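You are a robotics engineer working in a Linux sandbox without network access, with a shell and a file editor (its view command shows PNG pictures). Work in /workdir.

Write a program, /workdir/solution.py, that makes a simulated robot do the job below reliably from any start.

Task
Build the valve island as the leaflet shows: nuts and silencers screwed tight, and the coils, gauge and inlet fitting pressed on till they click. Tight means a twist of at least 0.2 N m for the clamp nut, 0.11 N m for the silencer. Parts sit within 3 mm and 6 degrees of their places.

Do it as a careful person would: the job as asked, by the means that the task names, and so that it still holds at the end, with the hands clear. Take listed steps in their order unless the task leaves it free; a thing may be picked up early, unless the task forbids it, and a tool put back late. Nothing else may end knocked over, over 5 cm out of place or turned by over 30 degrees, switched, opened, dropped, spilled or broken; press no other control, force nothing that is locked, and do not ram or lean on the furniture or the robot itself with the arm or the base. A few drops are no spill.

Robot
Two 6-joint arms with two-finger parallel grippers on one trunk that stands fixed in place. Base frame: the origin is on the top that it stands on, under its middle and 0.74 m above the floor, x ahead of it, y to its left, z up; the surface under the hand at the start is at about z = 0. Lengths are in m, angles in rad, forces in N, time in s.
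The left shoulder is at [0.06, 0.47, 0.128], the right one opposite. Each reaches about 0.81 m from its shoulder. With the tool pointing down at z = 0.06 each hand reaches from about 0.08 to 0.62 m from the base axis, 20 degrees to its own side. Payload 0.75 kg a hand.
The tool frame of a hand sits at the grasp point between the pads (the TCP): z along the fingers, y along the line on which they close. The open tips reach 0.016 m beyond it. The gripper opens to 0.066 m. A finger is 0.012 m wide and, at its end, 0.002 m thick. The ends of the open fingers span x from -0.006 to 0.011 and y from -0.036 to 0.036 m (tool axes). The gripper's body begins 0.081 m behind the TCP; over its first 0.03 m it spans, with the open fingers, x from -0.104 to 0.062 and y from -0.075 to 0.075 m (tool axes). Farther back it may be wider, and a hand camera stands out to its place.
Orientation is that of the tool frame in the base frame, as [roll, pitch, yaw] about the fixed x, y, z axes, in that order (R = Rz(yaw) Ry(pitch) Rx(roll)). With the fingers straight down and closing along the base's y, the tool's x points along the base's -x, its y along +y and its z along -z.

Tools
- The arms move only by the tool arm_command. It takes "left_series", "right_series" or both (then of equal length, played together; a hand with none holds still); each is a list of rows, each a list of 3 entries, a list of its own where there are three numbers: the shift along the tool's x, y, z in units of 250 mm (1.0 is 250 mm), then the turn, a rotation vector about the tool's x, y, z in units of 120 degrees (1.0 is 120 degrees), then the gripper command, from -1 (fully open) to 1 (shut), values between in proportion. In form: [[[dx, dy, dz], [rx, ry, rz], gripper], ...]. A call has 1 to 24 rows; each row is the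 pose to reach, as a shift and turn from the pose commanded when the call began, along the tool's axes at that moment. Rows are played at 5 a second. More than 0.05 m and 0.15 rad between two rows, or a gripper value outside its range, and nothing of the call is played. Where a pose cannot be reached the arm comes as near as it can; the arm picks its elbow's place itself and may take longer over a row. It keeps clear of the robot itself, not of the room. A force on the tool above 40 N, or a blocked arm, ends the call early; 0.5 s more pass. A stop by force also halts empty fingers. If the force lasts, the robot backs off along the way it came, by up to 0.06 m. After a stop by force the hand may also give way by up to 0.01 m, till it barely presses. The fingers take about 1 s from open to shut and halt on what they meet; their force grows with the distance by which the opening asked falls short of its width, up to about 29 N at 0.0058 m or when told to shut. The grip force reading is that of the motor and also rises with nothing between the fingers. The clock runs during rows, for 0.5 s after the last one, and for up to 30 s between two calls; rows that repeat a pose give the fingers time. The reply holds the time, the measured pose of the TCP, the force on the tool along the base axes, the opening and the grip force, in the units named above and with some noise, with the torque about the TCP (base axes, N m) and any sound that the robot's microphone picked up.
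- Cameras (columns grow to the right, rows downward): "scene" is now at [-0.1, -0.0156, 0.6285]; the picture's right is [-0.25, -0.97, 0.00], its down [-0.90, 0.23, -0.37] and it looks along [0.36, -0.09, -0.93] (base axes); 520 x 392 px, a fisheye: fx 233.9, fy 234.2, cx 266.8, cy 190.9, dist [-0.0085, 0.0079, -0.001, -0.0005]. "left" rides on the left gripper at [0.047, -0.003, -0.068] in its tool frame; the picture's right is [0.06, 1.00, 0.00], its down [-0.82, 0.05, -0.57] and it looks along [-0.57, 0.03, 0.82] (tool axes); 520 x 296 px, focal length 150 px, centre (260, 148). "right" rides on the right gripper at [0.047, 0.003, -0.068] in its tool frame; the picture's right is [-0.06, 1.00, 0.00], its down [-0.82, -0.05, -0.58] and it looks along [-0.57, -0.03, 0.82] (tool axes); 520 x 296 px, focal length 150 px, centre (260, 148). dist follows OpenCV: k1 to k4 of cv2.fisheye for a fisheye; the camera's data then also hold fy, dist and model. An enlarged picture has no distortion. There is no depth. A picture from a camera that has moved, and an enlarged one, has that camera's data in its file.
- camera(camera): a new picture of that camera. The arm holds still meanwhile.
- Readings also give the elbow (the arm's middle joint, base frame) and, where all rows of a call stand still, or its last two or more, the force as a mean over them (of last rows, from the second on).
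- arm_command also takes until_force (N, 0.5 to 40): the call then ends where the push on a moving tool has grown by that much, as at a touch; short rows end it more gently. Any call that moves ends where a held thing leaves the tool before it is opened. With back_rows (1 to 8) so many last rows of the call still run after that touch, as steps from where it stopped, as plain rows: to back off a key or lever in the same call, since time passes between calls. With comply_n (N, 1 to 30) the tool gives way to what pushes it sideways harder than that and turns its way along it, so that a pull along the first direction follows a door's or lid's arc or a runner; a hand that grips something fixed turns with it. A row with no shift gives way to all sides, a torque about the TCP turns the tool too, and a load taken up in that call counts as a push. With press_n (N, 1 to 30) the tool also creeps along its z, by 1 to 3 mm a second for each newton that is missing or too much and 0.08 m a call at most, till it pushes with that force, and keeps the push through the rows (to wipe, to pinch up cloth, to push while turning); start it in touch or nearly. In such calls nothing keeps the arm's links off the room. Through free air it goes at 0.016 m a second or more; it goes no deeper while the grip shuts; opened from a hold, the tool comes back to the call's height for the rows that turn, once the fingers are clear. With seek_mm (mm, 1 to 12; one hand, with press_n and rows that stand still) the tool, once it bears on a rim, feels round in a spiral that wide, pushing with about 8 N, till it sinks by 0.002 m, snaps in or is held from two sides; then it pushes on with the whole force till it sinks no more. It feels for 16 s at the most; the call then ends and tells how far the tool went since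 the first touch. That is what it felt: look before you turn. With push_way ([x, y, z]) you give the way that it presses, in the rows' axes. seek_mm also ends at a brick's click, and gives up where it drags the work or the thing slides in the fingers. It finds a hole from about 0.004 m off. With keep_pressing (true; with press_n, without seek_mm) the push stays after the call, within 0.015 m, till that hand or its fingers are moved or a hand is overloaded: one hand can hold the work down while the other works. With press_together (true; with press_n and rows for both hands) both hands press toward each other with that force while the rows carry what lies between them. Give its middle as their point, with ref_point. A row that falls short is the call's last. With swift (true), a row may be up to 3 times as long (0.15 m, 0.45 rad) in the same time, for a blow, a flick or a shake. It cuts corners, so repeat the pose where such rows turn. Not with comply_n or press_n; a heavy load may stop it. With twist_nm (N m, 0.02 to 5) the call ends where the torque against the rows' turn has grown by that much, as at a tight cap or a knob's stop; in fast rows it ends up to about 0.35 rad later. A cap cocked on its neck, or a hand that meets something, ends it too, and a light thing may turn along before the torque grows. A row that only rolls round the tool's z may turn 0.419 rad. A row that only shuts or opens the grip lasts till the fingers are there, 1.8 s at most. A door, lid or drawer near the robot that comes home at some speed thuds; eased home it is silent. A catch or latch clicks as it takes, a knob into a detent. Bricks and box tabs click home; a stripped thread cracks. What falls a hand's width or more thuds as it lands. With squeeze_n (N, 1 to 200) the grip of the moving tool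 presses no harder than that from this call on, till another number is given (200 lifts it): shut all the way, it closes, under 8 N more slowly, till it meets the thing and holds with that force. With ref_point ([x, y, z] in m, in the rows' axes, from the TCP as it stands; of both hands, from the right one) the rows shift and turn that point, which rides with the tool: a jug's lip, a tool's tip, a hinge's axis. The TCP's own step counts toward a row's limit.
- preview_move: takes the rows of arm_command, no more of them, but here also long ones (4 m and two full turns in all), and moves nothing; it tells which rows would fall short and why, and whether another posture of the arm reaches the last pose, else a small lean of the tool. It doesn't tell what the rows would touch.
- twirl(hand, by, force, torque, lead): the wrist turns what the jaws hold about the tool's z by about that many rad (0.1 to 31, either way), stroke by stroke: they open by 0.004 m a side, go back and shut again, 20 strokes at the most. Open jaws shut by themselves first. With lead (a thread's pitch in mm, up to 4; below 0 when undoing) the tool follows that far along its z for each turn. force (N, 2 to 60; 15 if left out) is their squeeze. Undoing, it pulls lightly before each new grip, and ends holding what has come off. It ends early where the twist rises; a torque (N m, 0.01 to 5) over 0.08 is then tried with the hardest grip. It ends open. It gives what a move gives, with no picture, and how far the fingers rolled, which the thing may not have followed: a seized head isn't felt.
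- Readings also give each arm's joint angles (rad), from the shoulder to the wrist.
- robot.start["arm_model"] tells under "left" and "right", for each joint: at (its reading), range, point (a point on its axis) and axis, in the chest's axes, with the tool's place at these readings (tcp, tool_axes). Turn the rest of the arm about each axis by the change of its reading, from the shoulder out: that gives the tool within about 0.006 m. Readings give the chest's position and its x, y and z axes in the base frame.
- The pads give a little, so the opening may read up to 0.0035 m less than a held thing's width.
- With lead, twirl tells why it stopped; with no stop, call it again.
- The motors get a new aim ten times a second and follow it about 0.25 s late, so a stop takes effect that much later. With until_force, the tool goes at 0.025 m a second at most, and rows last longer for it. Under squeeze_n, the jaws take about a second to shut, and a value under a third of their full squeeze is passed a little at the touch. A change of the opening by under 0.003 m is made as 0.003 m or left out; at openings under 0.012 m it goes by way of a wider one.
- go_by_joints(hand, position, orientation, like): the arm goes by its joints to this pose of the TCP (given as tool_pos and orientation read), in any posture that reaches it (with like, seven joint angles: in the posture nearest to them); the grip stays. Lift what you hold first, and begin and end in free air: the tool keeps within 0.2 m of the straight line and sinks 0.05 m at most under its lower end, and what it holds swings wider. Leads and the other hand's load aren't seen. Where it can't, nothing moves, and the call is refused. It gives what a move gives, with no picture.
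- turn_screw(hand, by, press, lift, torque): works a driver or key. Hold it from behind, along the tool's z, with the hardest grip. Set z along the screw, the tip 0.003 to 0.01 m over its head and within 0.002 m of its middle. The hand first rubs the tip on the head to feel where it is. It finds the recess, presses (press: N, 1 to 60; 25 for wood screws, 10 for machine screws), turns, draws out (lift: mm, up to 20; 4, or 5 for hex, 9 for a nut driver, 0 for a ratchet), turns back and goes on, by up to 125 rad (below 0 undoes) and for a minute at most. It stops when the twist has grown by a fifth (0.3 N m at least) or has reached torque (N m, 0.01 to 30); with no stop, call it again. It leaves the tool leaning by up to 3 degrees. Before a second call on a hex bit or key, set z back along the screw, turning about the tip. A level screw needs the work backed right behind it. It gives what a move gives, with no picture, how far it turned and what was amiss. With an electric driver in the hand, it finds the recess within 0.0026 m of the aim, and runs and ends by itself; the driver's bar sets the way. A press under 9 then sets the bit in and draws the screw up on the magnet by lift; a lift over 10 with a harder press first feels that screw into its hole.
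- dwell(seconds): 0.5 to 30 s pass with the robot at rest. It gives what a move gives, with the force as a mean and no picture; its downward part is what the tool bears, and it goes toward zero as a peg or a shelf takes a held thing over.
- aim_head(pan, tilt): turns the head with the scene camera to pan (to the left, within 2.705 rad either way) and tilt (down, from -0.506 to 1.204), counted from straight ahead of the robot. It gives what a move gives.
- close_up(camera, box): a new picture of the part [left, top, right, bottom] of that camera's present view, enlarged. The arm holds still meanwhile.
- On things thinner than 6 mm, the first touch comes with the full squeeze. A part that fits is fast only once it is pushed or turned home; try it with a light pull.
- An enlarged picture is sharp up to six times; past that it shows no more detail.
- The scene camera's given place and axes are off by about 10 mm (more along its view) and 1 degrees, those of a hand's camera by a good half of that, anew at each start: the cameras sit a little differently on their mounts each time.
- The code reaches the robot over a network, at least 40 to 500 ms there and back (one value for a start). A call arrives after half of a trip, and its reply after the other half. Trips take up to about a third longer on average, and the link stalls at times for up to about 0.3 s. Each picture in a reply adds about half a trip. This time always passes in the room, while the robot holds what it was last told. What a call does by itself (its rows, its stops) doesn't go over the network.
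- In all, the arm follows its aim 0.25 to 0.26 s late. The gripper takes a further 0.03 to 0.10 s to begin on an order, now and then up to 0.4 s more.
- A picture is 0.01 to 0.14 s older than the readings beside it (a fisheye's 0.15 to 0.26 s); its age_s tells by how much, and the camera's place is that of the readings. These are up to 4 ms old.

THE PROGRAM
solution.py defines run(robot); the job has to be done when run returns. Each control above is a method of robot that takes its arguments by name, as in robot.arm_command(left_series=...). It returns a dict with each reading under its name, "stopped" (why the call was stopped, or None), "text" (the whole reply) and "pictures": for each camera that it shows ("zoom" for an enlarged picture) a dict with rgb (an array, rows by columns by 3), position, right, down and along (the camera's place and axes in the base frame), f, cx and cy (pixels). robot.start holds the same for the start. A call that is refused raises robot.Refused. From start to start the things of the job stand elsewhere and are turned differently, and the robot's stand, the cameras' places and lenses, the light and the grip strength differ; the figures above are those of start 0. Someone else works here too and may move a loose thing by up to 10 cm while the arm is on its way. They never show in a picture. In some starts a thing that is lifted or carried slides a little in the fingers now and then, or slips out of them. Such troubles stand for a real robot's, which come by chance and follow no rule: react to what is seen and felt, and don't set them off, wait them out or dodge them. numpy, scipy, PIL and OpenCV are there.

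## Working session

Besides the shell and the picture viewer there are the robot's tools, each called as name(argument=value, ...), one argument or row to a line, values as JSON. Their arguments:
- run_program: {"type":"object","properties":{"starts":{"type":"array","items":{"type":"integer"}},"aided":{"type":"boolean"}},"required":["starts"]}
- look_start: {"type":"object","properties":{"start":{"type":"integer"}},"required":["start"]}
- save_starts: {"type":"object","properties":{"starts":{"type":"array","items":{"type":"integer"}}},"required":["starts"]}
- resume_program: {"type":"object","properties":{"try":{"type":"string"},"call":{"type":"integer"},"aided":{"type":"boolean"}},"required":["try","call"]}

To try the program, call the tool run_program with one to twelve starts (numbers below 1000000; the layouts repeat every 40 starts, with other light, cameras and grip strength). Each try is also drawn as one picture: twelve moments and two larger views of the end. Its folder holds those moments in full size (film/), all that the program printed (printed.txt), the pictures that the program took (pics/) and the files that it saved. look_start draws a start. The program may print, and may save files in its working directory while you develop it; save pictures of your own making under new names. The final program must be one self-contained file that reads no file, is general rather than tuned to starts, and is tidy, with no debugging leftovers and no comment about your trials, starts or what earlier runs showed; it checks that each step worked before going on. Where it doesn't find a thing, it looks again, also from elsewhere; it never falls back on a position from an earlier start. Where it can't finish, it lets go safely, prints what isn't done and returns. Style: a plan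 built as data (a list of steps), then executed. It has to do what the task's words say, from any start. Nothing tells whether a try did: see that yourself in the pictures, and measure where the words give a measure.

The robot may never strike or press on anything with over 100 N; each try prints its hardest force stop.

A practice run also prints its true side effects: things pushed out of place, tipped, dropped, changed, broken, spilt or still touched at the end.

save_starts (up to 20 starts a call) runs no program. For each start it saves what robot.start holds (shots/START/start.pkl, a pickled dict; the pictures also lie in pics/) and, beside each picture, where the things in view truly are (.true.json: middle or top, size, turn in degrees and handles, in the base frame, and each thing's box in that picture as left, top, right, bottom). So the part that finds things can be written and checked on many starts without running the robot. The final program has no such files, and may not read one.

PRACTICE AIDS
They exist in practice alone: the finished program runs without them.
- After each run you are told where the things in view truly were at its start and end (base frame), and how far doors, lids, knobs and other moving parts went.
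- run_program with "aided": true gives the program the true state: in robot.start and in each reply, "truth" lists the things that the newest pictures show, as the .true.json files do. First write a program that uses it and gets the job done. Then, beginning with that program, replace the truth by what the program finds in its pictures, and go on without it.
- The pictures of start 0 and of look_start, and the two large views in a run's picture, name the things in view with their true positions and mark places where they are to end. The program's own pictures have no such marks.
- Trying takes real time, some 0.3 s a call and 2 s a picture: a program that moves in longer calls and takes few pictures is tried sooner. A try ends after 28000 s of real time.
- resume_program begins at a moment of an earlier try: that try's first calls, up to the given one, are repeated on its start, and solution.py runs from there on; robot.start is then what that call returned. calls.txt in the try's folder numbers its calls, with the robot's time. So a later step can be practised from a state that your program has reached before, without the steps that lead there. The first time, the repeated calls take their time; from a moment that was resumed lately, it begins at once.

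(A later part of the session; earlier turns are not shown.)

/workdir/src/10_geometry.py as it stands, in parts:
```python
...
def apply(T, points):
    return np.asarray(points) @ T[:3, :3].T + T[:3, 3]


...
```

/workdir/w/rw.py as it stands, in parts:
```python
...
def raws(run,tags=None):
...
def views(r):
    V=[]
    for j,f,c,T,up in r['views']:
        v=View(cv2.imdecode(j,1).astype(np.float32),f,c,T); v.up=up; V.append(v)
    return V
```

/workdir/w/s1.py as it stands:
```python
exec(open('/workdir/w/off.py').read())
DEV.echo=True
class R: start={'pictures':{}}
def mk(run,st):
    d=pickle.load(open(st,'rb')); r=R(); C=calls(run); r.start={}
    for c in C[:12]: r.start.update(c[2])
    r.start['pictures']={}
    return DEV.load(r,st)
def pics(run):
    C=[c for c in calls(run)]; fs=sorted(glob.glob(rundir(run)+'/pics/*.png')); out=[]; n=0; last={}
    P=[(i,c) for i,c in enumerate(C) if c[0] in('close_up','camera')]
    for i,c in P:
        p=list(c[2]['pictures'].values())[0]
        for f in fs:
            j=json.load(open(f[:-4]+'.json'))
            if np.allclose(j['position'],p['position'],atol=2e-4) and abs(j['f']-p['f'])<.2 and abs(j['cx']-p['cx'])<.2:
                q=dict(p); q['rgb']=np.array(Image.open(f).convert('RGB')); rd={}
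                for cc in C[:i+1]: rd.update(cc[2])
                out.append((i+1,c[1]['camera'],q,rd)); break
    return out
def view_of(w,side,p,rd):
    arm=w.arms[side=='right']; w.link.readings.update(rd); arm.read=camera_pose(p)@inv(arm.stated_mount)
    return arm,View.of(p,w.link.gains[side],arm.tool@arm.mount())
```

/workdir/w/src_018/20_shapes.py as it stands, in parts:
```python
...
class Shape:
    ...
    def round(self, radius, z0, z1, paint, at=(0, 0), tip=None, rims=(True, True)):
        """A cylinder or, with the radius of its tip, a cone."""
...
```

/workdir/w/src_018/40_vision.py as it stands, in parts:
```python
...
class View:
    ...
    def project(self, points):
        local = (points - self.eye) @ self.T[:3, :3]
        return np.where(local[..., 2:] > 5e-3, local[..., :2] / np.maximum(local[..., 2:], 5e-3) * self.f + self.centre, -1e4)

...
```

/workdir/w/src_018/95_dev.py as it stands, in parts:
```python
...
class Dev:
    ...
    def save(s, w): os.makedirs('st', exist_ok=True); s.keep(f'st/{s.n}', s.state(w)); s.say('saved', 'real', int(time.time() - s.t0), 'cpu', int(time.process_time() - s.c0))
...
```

```bash
cd /workdir; cat src/10_geometry.py; cat b.sh build.sh w/res.py w/rw.py w/lg.sh w/sh.py
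```

```text
"""Builds the valve island with two arms, guided by the head camera and the hand cameras."""
import copy
import functools
import itertools
from dataclasses import dataclass, field

import cv2
import numpy as np
from scipy.optimize import least_squares
from scipy.spatial import ConvexHull, cKDTree
from scipy.spatial.transform import Rotation

MM = 1e-3
DEG = np.pi / 180
EX, EY, EZ = np.eye(3)


# ---------------------------------------------------------------- rigid motions

def rot(vector):
    return cv2.Rodrigues(np.asarray(vector, float))[0]


def rotvec(R):
    return Rotation.from_matrix(R[:3, :3]).as_rotvec()


def pose(R=None, p=(0, 0, 0)):
    T = np.eye(4)
    T[:3, 3] = p
    if R is not None:
        T[:3, :3] = R
    return T


def shift(x=0.0, y=0.0, z=0.0):
    return pose(None, (x, y, z))


def spin(angle, axis=EZ):
    return pose(rot(axis * angle))


def inv(T):
    return pose(T[:3, :3].T, -T[:3, :3].T @ T[:3, 3])


def apply(T, points):
    return np.asarray(points) @ T[:3, :3].T + T[:3, 3]


def twist(x):
    return pose(rot(x[3:]), x[:3])


def untwist(T):
    return np.r_[T[:3, 3], rotvec(T)]


def unit(v):
    return v / (np.linalg.norm(v, axis=-1, keepdims=True) + 1e-12)


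def norm(v):
    return float(np.linalg.norm(v))


def wrap(angle, period=2 * np.pi):
    return (angle + period / 2) % period - period / 2


def gap(A, B):
    """Distance and angle between two poses."""
    return norm(A[:3, 3] - B[:3, 3]), norm(rotvec(A[:3, :3].T @ B[:3, :3]))


def swing(a, b):
    """The smallest rotation that takes direction a to direction b."""
    axis = np.cross(a, b)
    return rot(unit(axis) * np.arctan2(norm(axis), np.dot(a, b)))


def pointing_down(yaw, lean=0.0):
    """Tool axes with the fingers down, leaning forward along the yaw by the given angle."""
    return rot(EZ * yaw) @ rot(-EY * lean) @ np.diag([-1.0, 1.0, -1.0])


# ---------------------------------------------------------------- arm kinematics

UPPER, ELBOW_SET, FORE, HAND = 0.30594, 0.1974, 0.3, 0.1997
JOINT_LOW = np.array([-3.054, -1.815, 0.035, -3.054, -1.833, -3.054])
JOINT_HIGH = np.array([3.054, 1.222, 3.107, 3.054, 2.199, 3.054])
TOOL_AXES = np.array([[0.0, 0, 1], [0, 1, 0], [-1, 0, 0]])


def forward(shoulder, q, full=False):
    """Tool pose for joint angles; with full also the Jacobian, the elbow and the wrist."""
    R1 = rot(EZ * q[0])
    R3 = R1 @ rot(EY * (q[1] + q[2] - np.pi / 2))
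    R4 = R3 @ rot(EX * q[3])
    R5 = R4 @ rot(EY * q[4])
    elbow = shoulder + R1 @ [UPPER * np.sin(q[1] + ELBOW_SET), 0, UPPER * np.cos(q[1] + ELBOW_SET)]
    wrist = elbow + FORE * R3[:, 0]
    T = pose(R5 @ rot(EX * q[5]) @ TOOL_AXES, wrist + HAND * R5[:, 0])
    if not full:
        return T
    axes = np.array([EZ, R1[:, 1], R1[:, 1], R3[:, 0], R4[:, 1], R5[:, 0]])
    levers = T[:3, 3] - np.array([shoulder, shoulder, elbow, wrist, wrist, wrist])
    return T, np.vstack([np.cross(axes, levers).T, axes.T]), elbow, wrist


def inverse(shoulder, T):
    """Elbow-up joint angles for one tool pose or a stack of them; NaN where out of reach."""
    T = np.asarray(T)
    w = T[..., :3, 3] - HAND * T[..., :3, 2] - shoulder
    q1, r, h = np.arctan2(w[..., 1], w[..., 0]), np.hypot(w[..., 0], w[..., 1]), w[..., 2]
    d = np.hypot(r, h)
    with np.errstate(invalid="ignore"):
        lean = np.arctan2(r, h) - np.arccos((UPPER ** 2 + d ** 2 - FORE ** 2) / (2 * UPPER * d))
    pitch = np.arctan2(UPPER * np.cos(lean) - h, r - UPPER * np.sin(lean))
    c1, s1, c, s = np.cos(q1), np.sin(q1), np.cos(pitch), np.sin(pitch)
    R3t = np.stack([np.stack([c1 * c, s1 * c, -s], -1), np.stack([-s1, c1, 0 * c1], -1),
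                    np.stack([c1 * s, s1 * s, c], -1)], -2)
    W = R3t @ T[..., :3, :3] @ TOOL_AXES.T
    q2 = lean - ELBOW_SET
    return np.stack([q1, q2, pitch + np.pi / 2 - q2, np.arctan2(W[..., 1, 0], -W[..., 2, 0]),
                     np.arccos(np.clip(W[..., 0, 0], -1, 1)), np.arctan2(W[..., 0, 1], W[..., 0, 2])], -1)

#!/bin/bash
# b.sh [RUN CALL [LAST [SKIP]]]
cd /workdir; if [ -n "$1" -a "$1" != - ]; then d=$(ls -d runs/$1* | head -1); echo "STATE='/workdir/$d/st/$2.pkl'"; else echo "STATE=None"; fi > w/cfg.py
echo "LAST=${3:-99}; SKIP='$4'.split(',')" >> w/cfg.py; ./build.sh dev w/cfg.py w/res.py; date
#!/bin/bash
# build.sh final | dev [extra files]
cd /workdir
if [ "$1" = final ]; then cat src/[1-8]*.py src/90*.py | grep -v '#dev$' > solution.py; else shift; cat src/[1-9]*.py "$@" > solution.py; fi
python3 -m py_compile solution.py && wc -l solution.py

def work(worker):
    global MOST_TRIES
    MOST_TRIES=8; fails=0
    for k in range(getattr(DEV,'step',0),len(PLAN)):
        step=PLAN[k]
        if step.part in SKIP: continue
        DEV.say("STEP",k,step.part)
        if not worker.install(step):
            print("not done:", step.part); DEV.say("FAILED",k,step.part); break
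        DEV.step=k+1; DEV.save(worker)
        if k>=LAST: break
    worker.stand_down(); DEV.say("END")
def run(robot):
  try:
    if STATE: w=DEV.load(robot,STATE)
    else: w=Worker(robot); w.prepare(); DEV.save(w)
    work(w)
  except Exception: DEV.say("CRASH",traceback.format_exc()); print(traceback.format_exc())
exec(open('/workdir/w/s1.py').read())
def raws(run,tags=None):
    out=[]
    for d in sorted(glob.glob(f'/workdir/runs/{run}*')):
      if not os.path.exists(d+'/raw.pkl'): continue
      with open(d+'/raw.pkl','rb') as f:
        while True:
            try: r=pickle.load(f)
            except EOFError: break
            r['run']=os.path.basename(d)
            if tags is None or r['tag'] in tags: out.append(r)
    return out
def views(r):
    V=[]
    for j,f,c,T,up in r['views']:
        v=View(cv2.imdecode(j,1).astype(np.float32),f,c,T); v.up=up; V.append(v)
    return V
#!/bin/bash
# lg.sh RUN from to [exclude regex]
awk -v a=$2 -v b=$3 '{n=substr($1,2)+0; if(n>=a&&n<=b)print}' $(ls -d /workdir/runs/$1* | head -1)/log.txt | grep -v "${4:-zzzz}" | sed 's/  */ /g; s/\[ /[/g' | cut -c1-170
import sys,glob,re,os
from PIL import Image
# sh.py RUNPREFIX cols scale regex [from to]
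run=sorted(glob.glob(f'/workdir/runs/{sys.argv[1]}*'))[0]; cols=int(sys.argv[2]); sc=float(sys.argv[3])
fs=[f for f in sorted(glob.glob(run+'/dbg/*.jpg')) if re.search(sys.argv[4],os.path.basename(f)) and (len(sys.argv)<6 or int(sys.argv[5])<=int(os.path.basename(f)[:4])<=int(sys.argv[6]))][:24]
if os.path.exists('/workdir/w/c.png'): os.remove('/workdir/w/c.png')
ims=[Image.open(f) for f in fs]; ims=[i.resize((int(i.width*sc),int(i.height*sc)),Image.LANCZOS) for i in ims]
w=max(i.width for i in ims); h=max(i.height for i in ims); W=Image.new('RGB',(w*cols,h*((len(ims)+cols-1)//cols)))
for k,i in enumerate(ims): W.paste(i,((k%cols)*w,(k//cols)*h))
W.save('/workdir/w/c.png'); print(len(ims))
```

```bash
cd /workdir; for s in 0 2 3 7 22 29; do echo "== $s"; grep -E "STEP|SETBACK|FAILED|CRASH|END|RESULT" runs/021_start$s/log.txt | sed 's/  */ /g; s/\[ /[/g' | cut -c1-110 | tr '\n' ';' | cut -c1-2600; echo; done
```

```text
== 0
[39 101s] STEP 0 silencer;[111 290s] SETBACK the silencer does not go in;[168 427s] SETBACK the silencer does not go in;[169 430s] SETBACK no hand can bring the silencer to its place;[170 433s] SETBACK no hand can bring the silencer to its place;[185 456s] SETBACK the right arm does not get there;[188 463s] SETBACK the silencer is not where it was;[258 587s] RESULT silencer 0.73 [-0.35 0. 2.53 0.89 -0.43 -22.64];[258 587s] STEP 1 silencer;[267 616s] SETBACK no steady view of the silencer;[276 648s] SETBACK no steady view of the silencer;[337 804s] SETBACK the silencer does not go in;[341 819s] SETBACK the silencer has slipped out of the fingers;[358 842s] SETBACK the silencer is not where it was;[423 956s] RESULT silencer 0.68 [0.69 -0.15 2.88 -0.92 -0.04 -16.4 ];[423 956s] STEP 2 seal plate;[460 1028s] RESULT seal plate 0.94 [0.07 0.28 0.09 -0.24 0.17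 -0.16];[460 1028s] STEP 3 seal plate;[495 1100s] RESULT seal plate 0.95 [0.4 -0.36 -0.54 0.28 -0.01 -0.02];[495 1100s] STEP 4 seal plate;[531 1173s] RESULT seal plate 0.95 [-0.37 0.03 -0.37 0.46 -0.13 -0.15];[531 1173s] STEP 5 seal plate;[564 1233s] SETBACK the seal plate does not go down to its seat;[565 1236s] SETBACK no hand can bring the seal plate to its place;[566 1238s] SETBACK no hand can bring the seal plate to its place;[566 1238s] SETBACK no hand can bring the seal plate to its place;[566 1238s] SETBACK no hand can bring the seal plate to its place;[566 1238s] SETBACK no hand can bring the seal plate to its place;[566 1238s] SETBACK no hand can bring the seal plate to its place;[566 1238s] SETBACK no hand can bring the seal plate to its place;[566 1238s] FAILED 5 seal plate;[576 1266s] END;

== 2
[38 105s] STEP 0 silencer;[50 148s] SETBACK the manifold is not seen well enough;[99 278s] SETBACK the silencer does not go in;[102 286s] SETBACK the manifold is not seen well enough;[105 293s] SETBACK the manifold is not seen well enough;[109 300s] SETBACK the manifold is not seen well enough;[112 307s] SETBACK the manifold is not seen well enough;[115 313s] SETBACK the manifold is not seen well enough;[123 328s] SETBACK the manifold is not seen well enough;[124 332s] FAILED 0 silencer;[130 351s] END;

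== 3
[39 96s] STEP 0 silencer;[144 333s] RESULT silencer 0.77 [-0.57 0.55 -0.18 -0.33 0.26 -15.24];[144 333s] STEP 1 silencer;[151 351s] SETBACK the right arm was stopped: stopped in row 4 (right hand): the force on the tool passed its ;[255 574s] RESULT silencer 0.74 [0.76 0.25 -0.58 -2.22 -0.58 -19.69];[255 574s] STEP 2 seal plate;[297 654s] RESULT seal plate 0.95 [-0.22 0.07 0.44 0.46 0.05 0.37];[297 654s] STEP 3 seal plate;[334 729s] RESULT seal plate 0.95 [-0.28 0.42 -0.6 0.27 -0.46 0.06];[334 729s] STEP 4 seal plate;[368 795s] RESULT seal plate 0.96 [0.34 0.42 -0.6 0.32 0.3 -0.13];[368 795s] STEP 5 seal plate;[396 844s] RESULT seal plate 0.94 [0.16 -0.46 -0.62 0.42 -0.07 -0.26];[396 844s] STEP 6 blue valve;[420 882s] RESULT blue valve 0.98 [0.58 0.35 1.68 0.37 0.4 -0.54];[420 882s] STEP 7 red valve;[445 921s] RESULT red valve 0.97 [0.12 0.19 2.13 0.43 0.33 -0.24];[445 921s] STEP 8 blue valve;[472 972s] RESULT blue valve 0.89 [-0.27 0.41 0.08 -0.47 0.18 0.16];[472 972s] STEP 9 silver valve;[510 1055s] RESULT silver valve 0.75 [-0.3 0.51 -0.51 -0.81 -0.48 -0.65];[510 1055s] STEP 10 clamp bar;[548 1136s] RESULT clamp bar 0.71 [1.19 -0.79 0.32 0.79 1.05 -0.05];[548 1136s] STEP 11 clamp nut;[614 1269s] SETBACK the clamp nut has slipped out of the fingers;[673 1384s] SETBACK the clamp nut does not go in;[712 1477s] SETBACK the clamp nut does not go in;[724 1499s] SETBACK the right arm was stopped: stopped in row 4 (right hand): the force on the tool passed its;[736 1517s] SETBACK the right arm was stopped: stopped in row 2 (right hand): the force on the tool passed its;[749 1536s] SETBACK the right arm was stopped: stopped in row 4 (right hand): the force on the tool passed its;[761 1554s] SETBACK the right arm was stopped: stopped in row 3 (right hand): the force on the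 tool passed its;[762 1556s] FAILED 11 clamp nut;[769 1572s] END;

== 7
[39 103s] STEP 0 silencer;[51 151s] SETBACK the manifold is not seen well enough;[59 166s] SETBACK the manifold is not seen well enough;[117 330s] SETBACK the silencer does not go in;[186 501s] SETBACK the silencer does not go in;[230 614s] SETBACK the silencer does not go in;[234 626s] SETBACK the manifold is not seen well enough;[235 629s] FAILED 0 silencer;[244 655s] END;

== 22
[39 99s] STEP 0 silencer;[64 175s] SETBACK the fingers did not get down beside the silencer;[77 203s] SETBACK the manifold is not seen well enough;[116 307s] SETBACK the silencer does not go in;[135 352s] SETBACK the manifold is not seen well enough;[186 475s] SETBACK the silencer does not go in;[190 487s] SETBACK the manifold is not seen well enough;[191 490s] FAILED 0 silencer;[198 510s] END;

== 29
[39 95s] STEP 0 silencer;[47 127s] SETBACK the fingers did not close on the silencer;[50 134s] SETBACK the silencer is not where it was;[126 281s] SETBACK the silencer does not go in;[128 287s] SETBACK the right arm was stopped: stopped in row 6 (right hand): the held thing left the tool; the;[200 413s] RESULT silencer 0.65 [-0.8 0.18 0.62 -0.63 0.02 6.86];[200 413s] STEP 1 silencer;[257 545s] SETBACK the silencer does not go in;[259 550s] SETBACK the right arm was stopped: stopped in row 5 (right hand): the held thing left the tool; the;[328 661s] RESULT silencer 0.7 [0.25 0.6 1.33 -0.87 -1.62 10.54];[328 661s] STEP 2 seal plate;[350 697s] RESULT seal plate 0.9 [0.21 0.46 -0.69 0.56 -0.17 -0.15];[350 697s] STEP 3 seal plate;[367 723s] RESULT seal plate 0.95 [0. 0.01 -0.33 0.02 -0.06 -0.16];[367 723s] STEP 4 seal plate;[391 762s] RESULT seal plate 0.93 [0.32 -0.34 -0.72 -1.26 0.86 -0.03];[391 762s] STEP 5 seal plate;[431 836s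] RESULT seal plate 0.93 [0.1 -0.44 -0.32 0.4 0.24 0.07];[431 836s] STEP 6 blue valve;[456 877s] RESULT blue valve 0.91 [0.47 -0.73 -0.57 -0.13 -0.06 0.15];[456 877s] STEP 7 red valve;[485 923s] RESULT red valve 0.88 [-0.29 -0.1 -0.12 0.1 0.39 0.29];[485 923s] STEP 8 blue valve;[513 971s] RESULT blue valve 0.87 [-0.01 -0.01 -0.49 -0.46 0.71 0.28];[513 971s] STEP 9 silver valve;[542 1018s] RESULT silver valve 0.86 [0.23 0.02 -0.39 -0.66 -2.52 0.17];[542 1018s] STEP 10 clamp bar;[578 1064s] RESULT clamp bar 0.62 [-41.01 -3.49 32.04 31.54 -0.41 0.22];[578 1064s] SETBACK the clamp bar does not sit at its place;[581 1075s] SETBACK no hand can bring the clamp bar to its place;[595 1088s] SETBACK no hand can bring the clamp bar to its place;[609 1101s] SETBACK no hand can bring the clamp bar to its place;[613 1110s] SETBACK no hand can bring the clamp bar to its place;[627 1123s] SETBACK no hand can bring the clamp bar to its place;[631 1133s] SETBACK no hand can bring the clamp bar to its place;[645 1145s] SETBACK no hand can bring the clamp bar to its place;[645 1145s] FAILED 10 clamp bar;[646 1150s] END;
```

```bash
cd /workdir; w/lg.sh 021_start7 39 120 "saved|survey" | cut -c1-150
```

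```text
[39 103s] survey [] missing [] strays []
[39 103s] saved real 139 cpu 41
[39 103s] STEP 0 silencer
[39 103s] hop silencer right cost 10.39 legs 2 slant 60.0 checked 22 [480.94 -251.2 9.65 -93.54 -12.84 57.96] -> [320.71 191.16 24.1 0. 0. -14.61]
[42 128s] part silencer 0.8 [1.94 -6.85 -1.35] low -1.02
[42 128s] hop silencer right cost 10.81 legs 2 slant 60.0 checked 24 [482.82 -258.11 9.99 -95.31 -12.56 57.47] -> [320.71 191.16 24.1 0. 0. -14.61]
[45 136s] at grasp [0.38 -0.08 0.71 0.02 0. -0.2 ]
[46 138s] gripped 16.5 18.0 32.5
[51 151s] held 0.72 [-1.9 0.54 1.71] [-0.92 -1.66 -0.9 ]
[51 151s] island 0.0 0.0 [0. 0. 0.] [0. 0. 0.]
[51 151s] SETBACK the manifold is not seen well enough
[52 154s] hop silencer right cost 9.6 legs 2 slant 61.67 checked 11 [482.82 -258.11 9.99 -95.31 -12.56 57.47] -> [320.71 191.16 24.1 0. 0. -14.61]
[54 157s] held 0.73 [0.56 -0.14 -0.45] [-0.78 0.26 0.82]
[54 157s] island 0.88 34.86 [-0.72 -1.33 -2.09] [0. -0.02 0.07]
[54 157s] off [0.33 2.2 29.04 0.49 0.23 -0. ]
[58 166s] settled 3 [-0.34 -0.12 12.26 -0.04 -0.23 -0.12]
[59 166s] held 0.75 [0.72 0.33 0.89] [3.28 -0.19 -1.86]
[59 166s] island 0.0 0.0 [0.01 -1.67 -0.42] [0.01 0. -0. ]
[59 166s] SETBACK the manifold is not seen well enough
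[60 169s] hop silencer right cost 18.91 legs 3 slant 61.56 checked 16 [482.82 -258.11 9.99 -95.31 -12.56 57.47] -> [181.75 -60.35 9.53 -93.67 1.61 48.
[64 184s] held 0.64 [-0.57 0.19 0.47] [1.32 3.02 -0.43]
[65 187s] lowered to -2.5 [0.81 2.18 -1.11 -0.38 -0.06 -0.07] [-0.4, -1.3, 4.9]
[67 191s] hop silencer left cost 9.64 legs 2 slant 60.0 checked 17 [181.9 -61.55 7.24 -93.99 1.35 48.27] -> [320.71 191.16 24.1 0. 0. 165.39]
[72 206s] part silencer 0.8 [-0.31 -3.77 4.3 ] low 1.91
[72 206s] hop silencer left cost 16.49 legs 2 slant 60.0 checked 16 [181.16 -65.54 7.67 -95.39 1.5 46.08] -> [320.71 191.16 24.1 0. 0. 165.39]
[76 219s] part silencer 0.8 [-0.08 1.1 5.26] low 2.5
[76 219s] hop silencer left cost 13.96 legs 2 slant 60.0 checked 8 [181.01 -64.49 7.43 -94.43 1.79 46.36] -> [320.71 191.16 24.1 0. 0. 165.39]
[79 226s] at grasp [0.55 -0.13 0.55 0.11 0.14 -0.12]
[80 228s] gripped 16.5 18.0 32.8
[83 235s] held 0.68 [0.23 0.03 3.36] [-0.24 1.31 0.37]
[83 235s] island 0.79 1260.16 [-4. 0.43 -3.07] [0.08 -0.01 -0.2 ]
[83 235s] off [-2.84 2.9 30.39 0.51 0.18 -0. ]
[86 242s] settled 2 [-0.34 0.52 11.01 -0.01 0.08 0.13]
[87 242s] held 0.68 [0.09 -0.31 0.03] [0.47 -0.7 -0.04]
[87 242s] island 0.73 1069.81 [-4.36 0.15 -3.69] [0.03 0.17 -0.17]
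[87 242s] off [0.18 -0.02 11.58 0.33 -0.42 -0. ]
[87 242s] settled 0 [0.18 -0.02 11.58 0.33 -0.42 -0. ]
[88 245s] lowered to 3.0 [0.17 -0.34 7.14 0.15 -0.04 0.15] [2.7, 1.4, 9.4]
[89 245s] held 0.66 [0.05 -0.07 -0.11] [-0.03 -0.12 0.07]
[89 245s] island 0.72 1024.05 [-4.42 0.18 -3.25] [-0.03 0.18 -0.12]
[89 245s] off [0.15 -0.69 7.27 0.27 -0.18 0. ]
[90 262s] > arm_command {'press_n': 8, 'seek_mm': 4} the left tool went since the first touch: [-0.0013, -0.002, -0.0007]
[91 264s] > arm_command {'until_force': 1} stopped in row 2 (left hand): the force on the tool changed by as much as was asked
[91 264s] pushed 1 [-2.2, 1.3, -0.1] [323.28 196.68 60.19]
[91 264s] FELT [0.84 2.4 6.8 0.93 -0.42 0.31]
[92 264s] held 0.66 [-0.92 0.14 -0.13] [4.64 5.43 1.7 ]
[92 264s] island 0.73 1019.21 [-4.27 0.36 -3.35] [0.04 0.15 -0.2 ]
[92 264s] off [0.32 -0.16 7.21 -4.21 1.42 -0. ]
[94 267s] held 0.64 [0.53 -0.09 -2.31] [1.53 -3.42 1.52]
[94 267s] island 0.75 1183.14 [-4.71 0.03 -3.54] [0.06 0.09 -0.18]
[94 267s] off [-0.8 -1.56 24.12 3.37 -0.89 0. ]
[95 270s] settled 0 [-0.02 0.05 11.55 -0.05 -0.16 -0.1 ]
[96 270s] held 0.68 [-0.03 -0.13 0.04] [-3.26 -0.8 -1.69]
[96 270s] island 0.73 1016.19 [-4.71 0.06 -3.31] [0.05 0.11 -0.18]
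[96 270s] off [0.62 0.32 11.46 0.64 -0.55 0. ]
[97 272s] settled 1 [-0.08 -0.28 9.36 0.09 -0.24 0.08]
[98 274s] lowered to 3.0 [-0.58 0.3 8.01 0.71 0.27 -0.11] [-2.3, 4.4, 13.3]
[99 274s] held 0.66 [0.3 -0.06 -0.1 ] [3.18 1.53 0.94]
[99 274s] island 0.75 984.65 [-4.52 0.12 -3.44] [0.05 0.15 -0.2 ]
[99 274s] off [-0.19 -1.06 7.87 -0.97 0.3 0. ]
[100 292s] > arm_command {'press_n': 8, 'seek_mm': 4} the left tool went since the first touch: [0.0, -0.0001, -0.0002]
[101 293s] > arm_command {'until_force': 1} stopped in row 3 (left hand): the force on the tool changed by as much as was asked
[101 293s] pushed 1 [-1.6, -1.1, -1.1] [322.93 197.07 60.06]
[101 293s] FELT [-0.52 -1.03 7.54 -1.24 0.17 -3.69]
[102 293s] held 0.67 [-0.57 -0.06 0.27] [-4.71 -2.23 -1.52]
[102 293s] island 0.75 981.33 [-4.58 0.27 -3.34] [0.06 0.15 -0.19]
[102 293s] off [0.19 0.68 7.97 1.06 -0.1 0. ]
[104 296s] held 0.69 [0.26 0. -0.22] [-1.61 0.14 -0.39]
[104 296s] island 0.75 1177.39 [-4.59 0.15 -3.23] [0.04 0.03 -0.19]
[104 296s] off [1.25 -1.57 23.32 -0.25 -0.09 -0. ]
[108 304s] settled 3 [-0.33 0.25 9.98 0.3 -0.41 0.13]
[109 304s] held 0.71 [-0.09 -0.03 0.15] [0.91 -0.79 -0.02]
[109 304s] island 0.75 993.28 [-4.45 0.21 -3.33] [0.04 0.14 -0.2 ]
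[109 304s] off [0.36 0.6 10.36 0.7 -1.06 -0. ]
[110 307s] settled 1 [0.17 0.14 8.07 0.16 -0.29 -0.22]
[111 308s] lowered to 3.0 [0.01 0.33 7.98 0.46 -0.01 -0.04] [-0.4, 3.5, 10.4]
[112 308s] held 0.67 [-0.17 0.06 2.43] [-1.11 4.96 -0.36]
[112 308s] island 0.74 967.5 [-4.51 0.05 -3.51] [0.01 0.16 -0.18]
[112 308s] off [-0.19 0.16 7.02 -3.73 2.67 -0. ]
[113 326s] > arm_command {'press_n': 8, 'seek_mm': 4} the left tool went since the first touch: [-0.0005, 0.0003, -0.0004]
[114 327s] > arm_command {'until_force': 1} stopped in row 3 (left hand): the force on the tool changed by as much as was asked
[114 327s] pushed 1 [-2.1, 0.2, -1.3] [322.35 197.3 60.03]
[114 327s] FELT [-0.12 0.79 6.62 -3.04 2.88 3.94]
[115 327s] held 0.68 [-0.37 0.32 -0.33] [2.74 0.33 0.14]
[115 327s] island 0.75 932.48 [-4.46 0.42 -3.19] [0.04 0.09 -0.22]
[115 327s] off [-0.06 0.29 7.13 -3.84 2.08 -0. ]
[117 330s] held 0.65 [0.64 -0.01 -2.23] [2.19 -3.39 1.77]
[117 330s] SETBACK the silencer does not go in
[118 333s] hop silencer left cost 19.14 legs 3 slant 62.15 checked 16 [181.01 -64.49 7.43 -94.43 1.79 46.36] -> [79.65 81.75 9.53 -29.1 94.41 -72.41]
```

```bash
cd /workdir; python3 w/sh.py 021_start7 4 0.75 'held|island' 60 118
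```

```text
24
```

View /workdir/w/c.png

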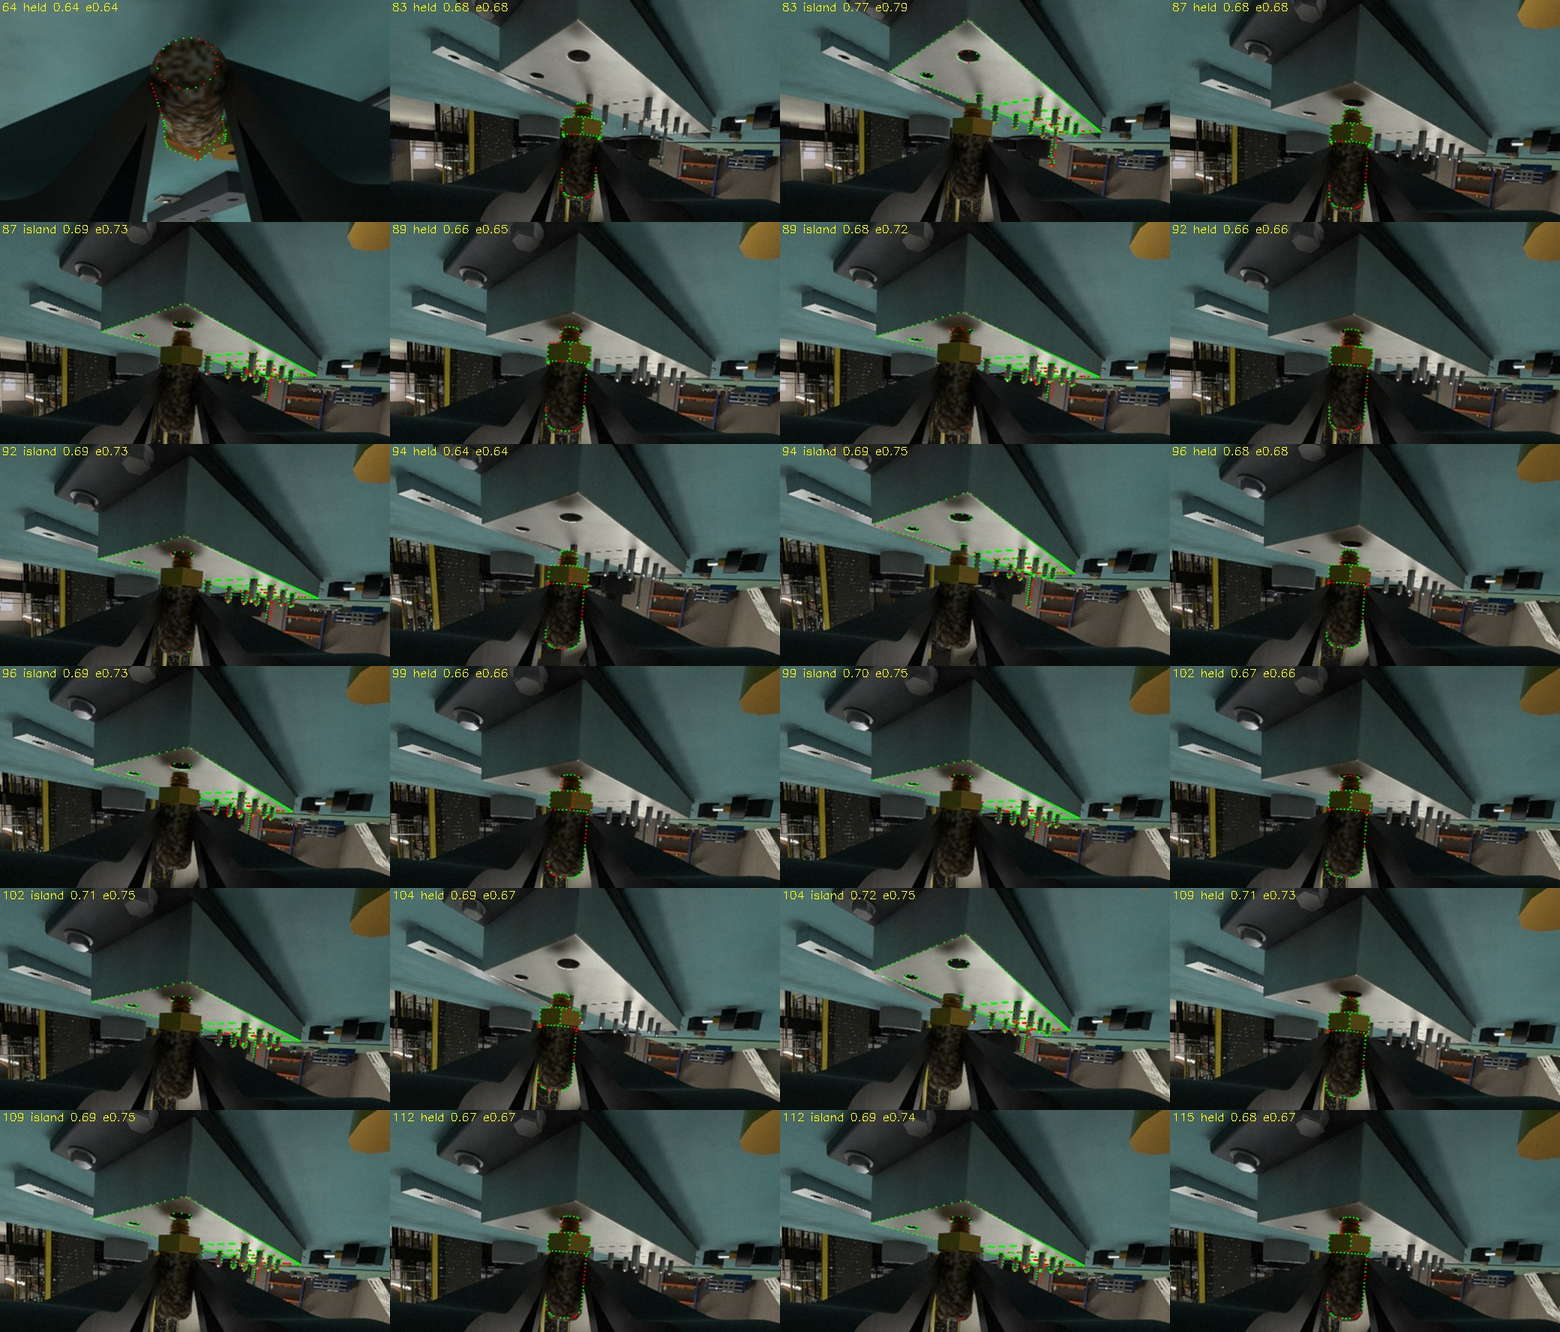

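```bash
cd /workdir; export OMP_NUM_THREADS=1 OPENBLAS_NUM_THREADS=1; cat > w/t1.py <<'E'
exec(open('/workdir/w/rw.py').read())
R=[r for r in raws('021_start7',['held']) if r['n'] in (87,89,92,99,112,115)]
ims=[]
for r in R:
    v=views(r)[0]; c=v.project(apply(r['T'],(0,0,0.006))); x,y=np.round(c).astype(int)
    im=v.rgb[y-35:y+45,x-45:x+45]; im=np.clip(im*1.6,0,255).astype(np.uint8)
    im=cv2.resize(im,None,fx=5,fy=5,interpolation=cv2.INTER_CUBIC); cv2.putText(im,str(r['n']),(4,20),0,.7,(255,255,0)); ims.append(im)
Image.fromarray(np.vstack([np.hstack(ims[:3]),np.hstack(ims[3:6])])).save('/workdir/w/c.png')
E
python3 w/t1.py; w/lg.sh 021_start3 39 150 "saved|survey|island|back" | grep -E "off|turned|lowered|FELT|RESULT|hop|pulled" | cut -c1-140
```

```text
[39 96s] hop silencer right cost 19.52 legs 3 slant 105.0 checked 33 [262.99 -440.2 9.77 -92.74 -45.4 87.32] -> [180. 23.5 9.53 30.78 109.54
[41 120s] hop silencer right cost 19.49 legs 3 slant 105.0 checked 29 [261.99 -445.22 10.16 -93.4 -47.58 86.14] -> [180. 23.5 9.53 29.86 110
[49 139s] lowered to -2.5 [-1.85 -0.51 -0.64 -0.1 0.07 -0.05] [1.8, 9.1, 4.4]
[50 140s] lowered to -2.5 [-1.84 -0.52 -0.7 -0.2 0.26 0.33] [0.2, -1.9, 8.8]
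[51 141s] lowered to -2.5 [-1.84 -0.49 -0.88 -0.27 0.12 0.06] [-0.6, -1.7, 8.9]
[53 146s] hop silencer right cost 9.42 legs 2 slant 60.0 checked 13 [181.35 24.38 10.88 29.97 110.48 -109.89] -> [327.95 -13.11 23.95 0. 0. 
[55 151s] hop silencer right cost 9.48 legs 2 slant 60.0 checked 13 [183.18 24.93 11.32 30.93 112.01 -108.19] -> [327.95 -13.11 23.95 0. 0. 
[64 169s] off [3.35 4.87 26.22 3.68 -1.97 -0. ]
[67 174s] off [0.84 2.51 9.83 2.63 -2.11 -0. ]
[71 182s] lowered to 3.0 [-0.56 0.57 9.63 0.84 0.16 0.04] [-1.0, -6.9, 9.8]
[72 182s] off [1.16 2.45 4.23 4.87 -3.48 -0. ]
[74 200s] FELT [1.24 3.17 3.98 4.97 -3.85 0.78]
[75 200s] off [2.14 3.26 3.88 4.36 -4.71 0. ]
[77 203s] off [-0.5 -1.97 22.05 -1.71 1.14 -0. ]
[83 213s] off [-0.11 0.46 10.87 0.17 -0.92 0. ]
[84 215s] lowered to 3.0 [-0.56 -0.19 4.99 -0.26 0. 0.05] [1.8, 6.6, -1.0]
[85 215s] off [0.17 1.75 6.15 2.25 -0.49 -0. ]
[87 234s] FELT [-0.26 1.39 4.66 2.35 -1.43 1.85]
[88 234s] off [-0.33 1.16 6.09 0.84 -0.39 0. ]
[90 238s] hop silencer right cost 0.36 legs 1 slant 0.0 checked 2 [327.26 -11.88 31.12 0.38 -0.08 -79.04] -> [327.95 -13.11 23.95 0. 0. 29.9
[93 245s] hop silencer right cost 0.41 legs 1 slant 0.0 checked 2 [328.36 -12.63 31.13 -0.3 -0.47 -78.77] -> [327.95 -13.11 23.95 0. 0. 29.9
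[99 256s] turned 2.9 [0.05 1.17 29.97] j6 2.69 lag 7.21 tq -0.0 [5.8, 10.9, -0.4] 17.8
[100 258s] pulled 0.0 [-1.8 -3.1 -9. ]
[106 270s] turned 8.3 [-0.23 -1.45 28.52] j6 2.7 lag 3.04 tq -0.01 [5.2, 9.4, 1.4] 17.8
[111 281s] turned 13.68 [-0.04 0.45 31.95] j6 2.69 lag 5.94 tq -0.04 [0.0, 0.7, -0.1] 17.8
[116 290s] turned 19.07 [0.34 2.08 30.81] j6 2.69 lag 1.78 tq -0.05 [-0.9, -0.1, -0.3] 17.8
[121 300s] turned 24.44 [0.14 1.49 27.7 ] j6 2.69 lag 6.94 tq -0.02 [0.5, 1.2, -0.3] 17.8
[126 310s] turned 29.83 [0.14 1.09 26.49] j6 2.69 lag 0.74 tq -0.02 [2.6, 4.4, 1.5] 17.8
[131 320s] turned 32.71 [-1.04 -1.02 25.42] j6 0.18 lag 0.0 tq 0.21 [-3.7, -6.1, 0.3] 17.8
[144 333s] RESULT silencer 0.77 [-0.57 0.55 -0.18 -0.33 0.26 -15.24]
[144 333s] hop silencer right cost 13.47 legs 2 slant 60.0 checked 16 [219.75 -564.93 9.96 -37.52 88.25 -57. ] -> [327.84 -287.51 23.95 0. 0
[148 343s] hop silencer right cost 13.45 legs 2 slant 60.0 checked 14 [217.52 -575.64 9.98 -37.01 88.66 -57.3 ] -> [327.84 -287.51 23.95 0. 
```

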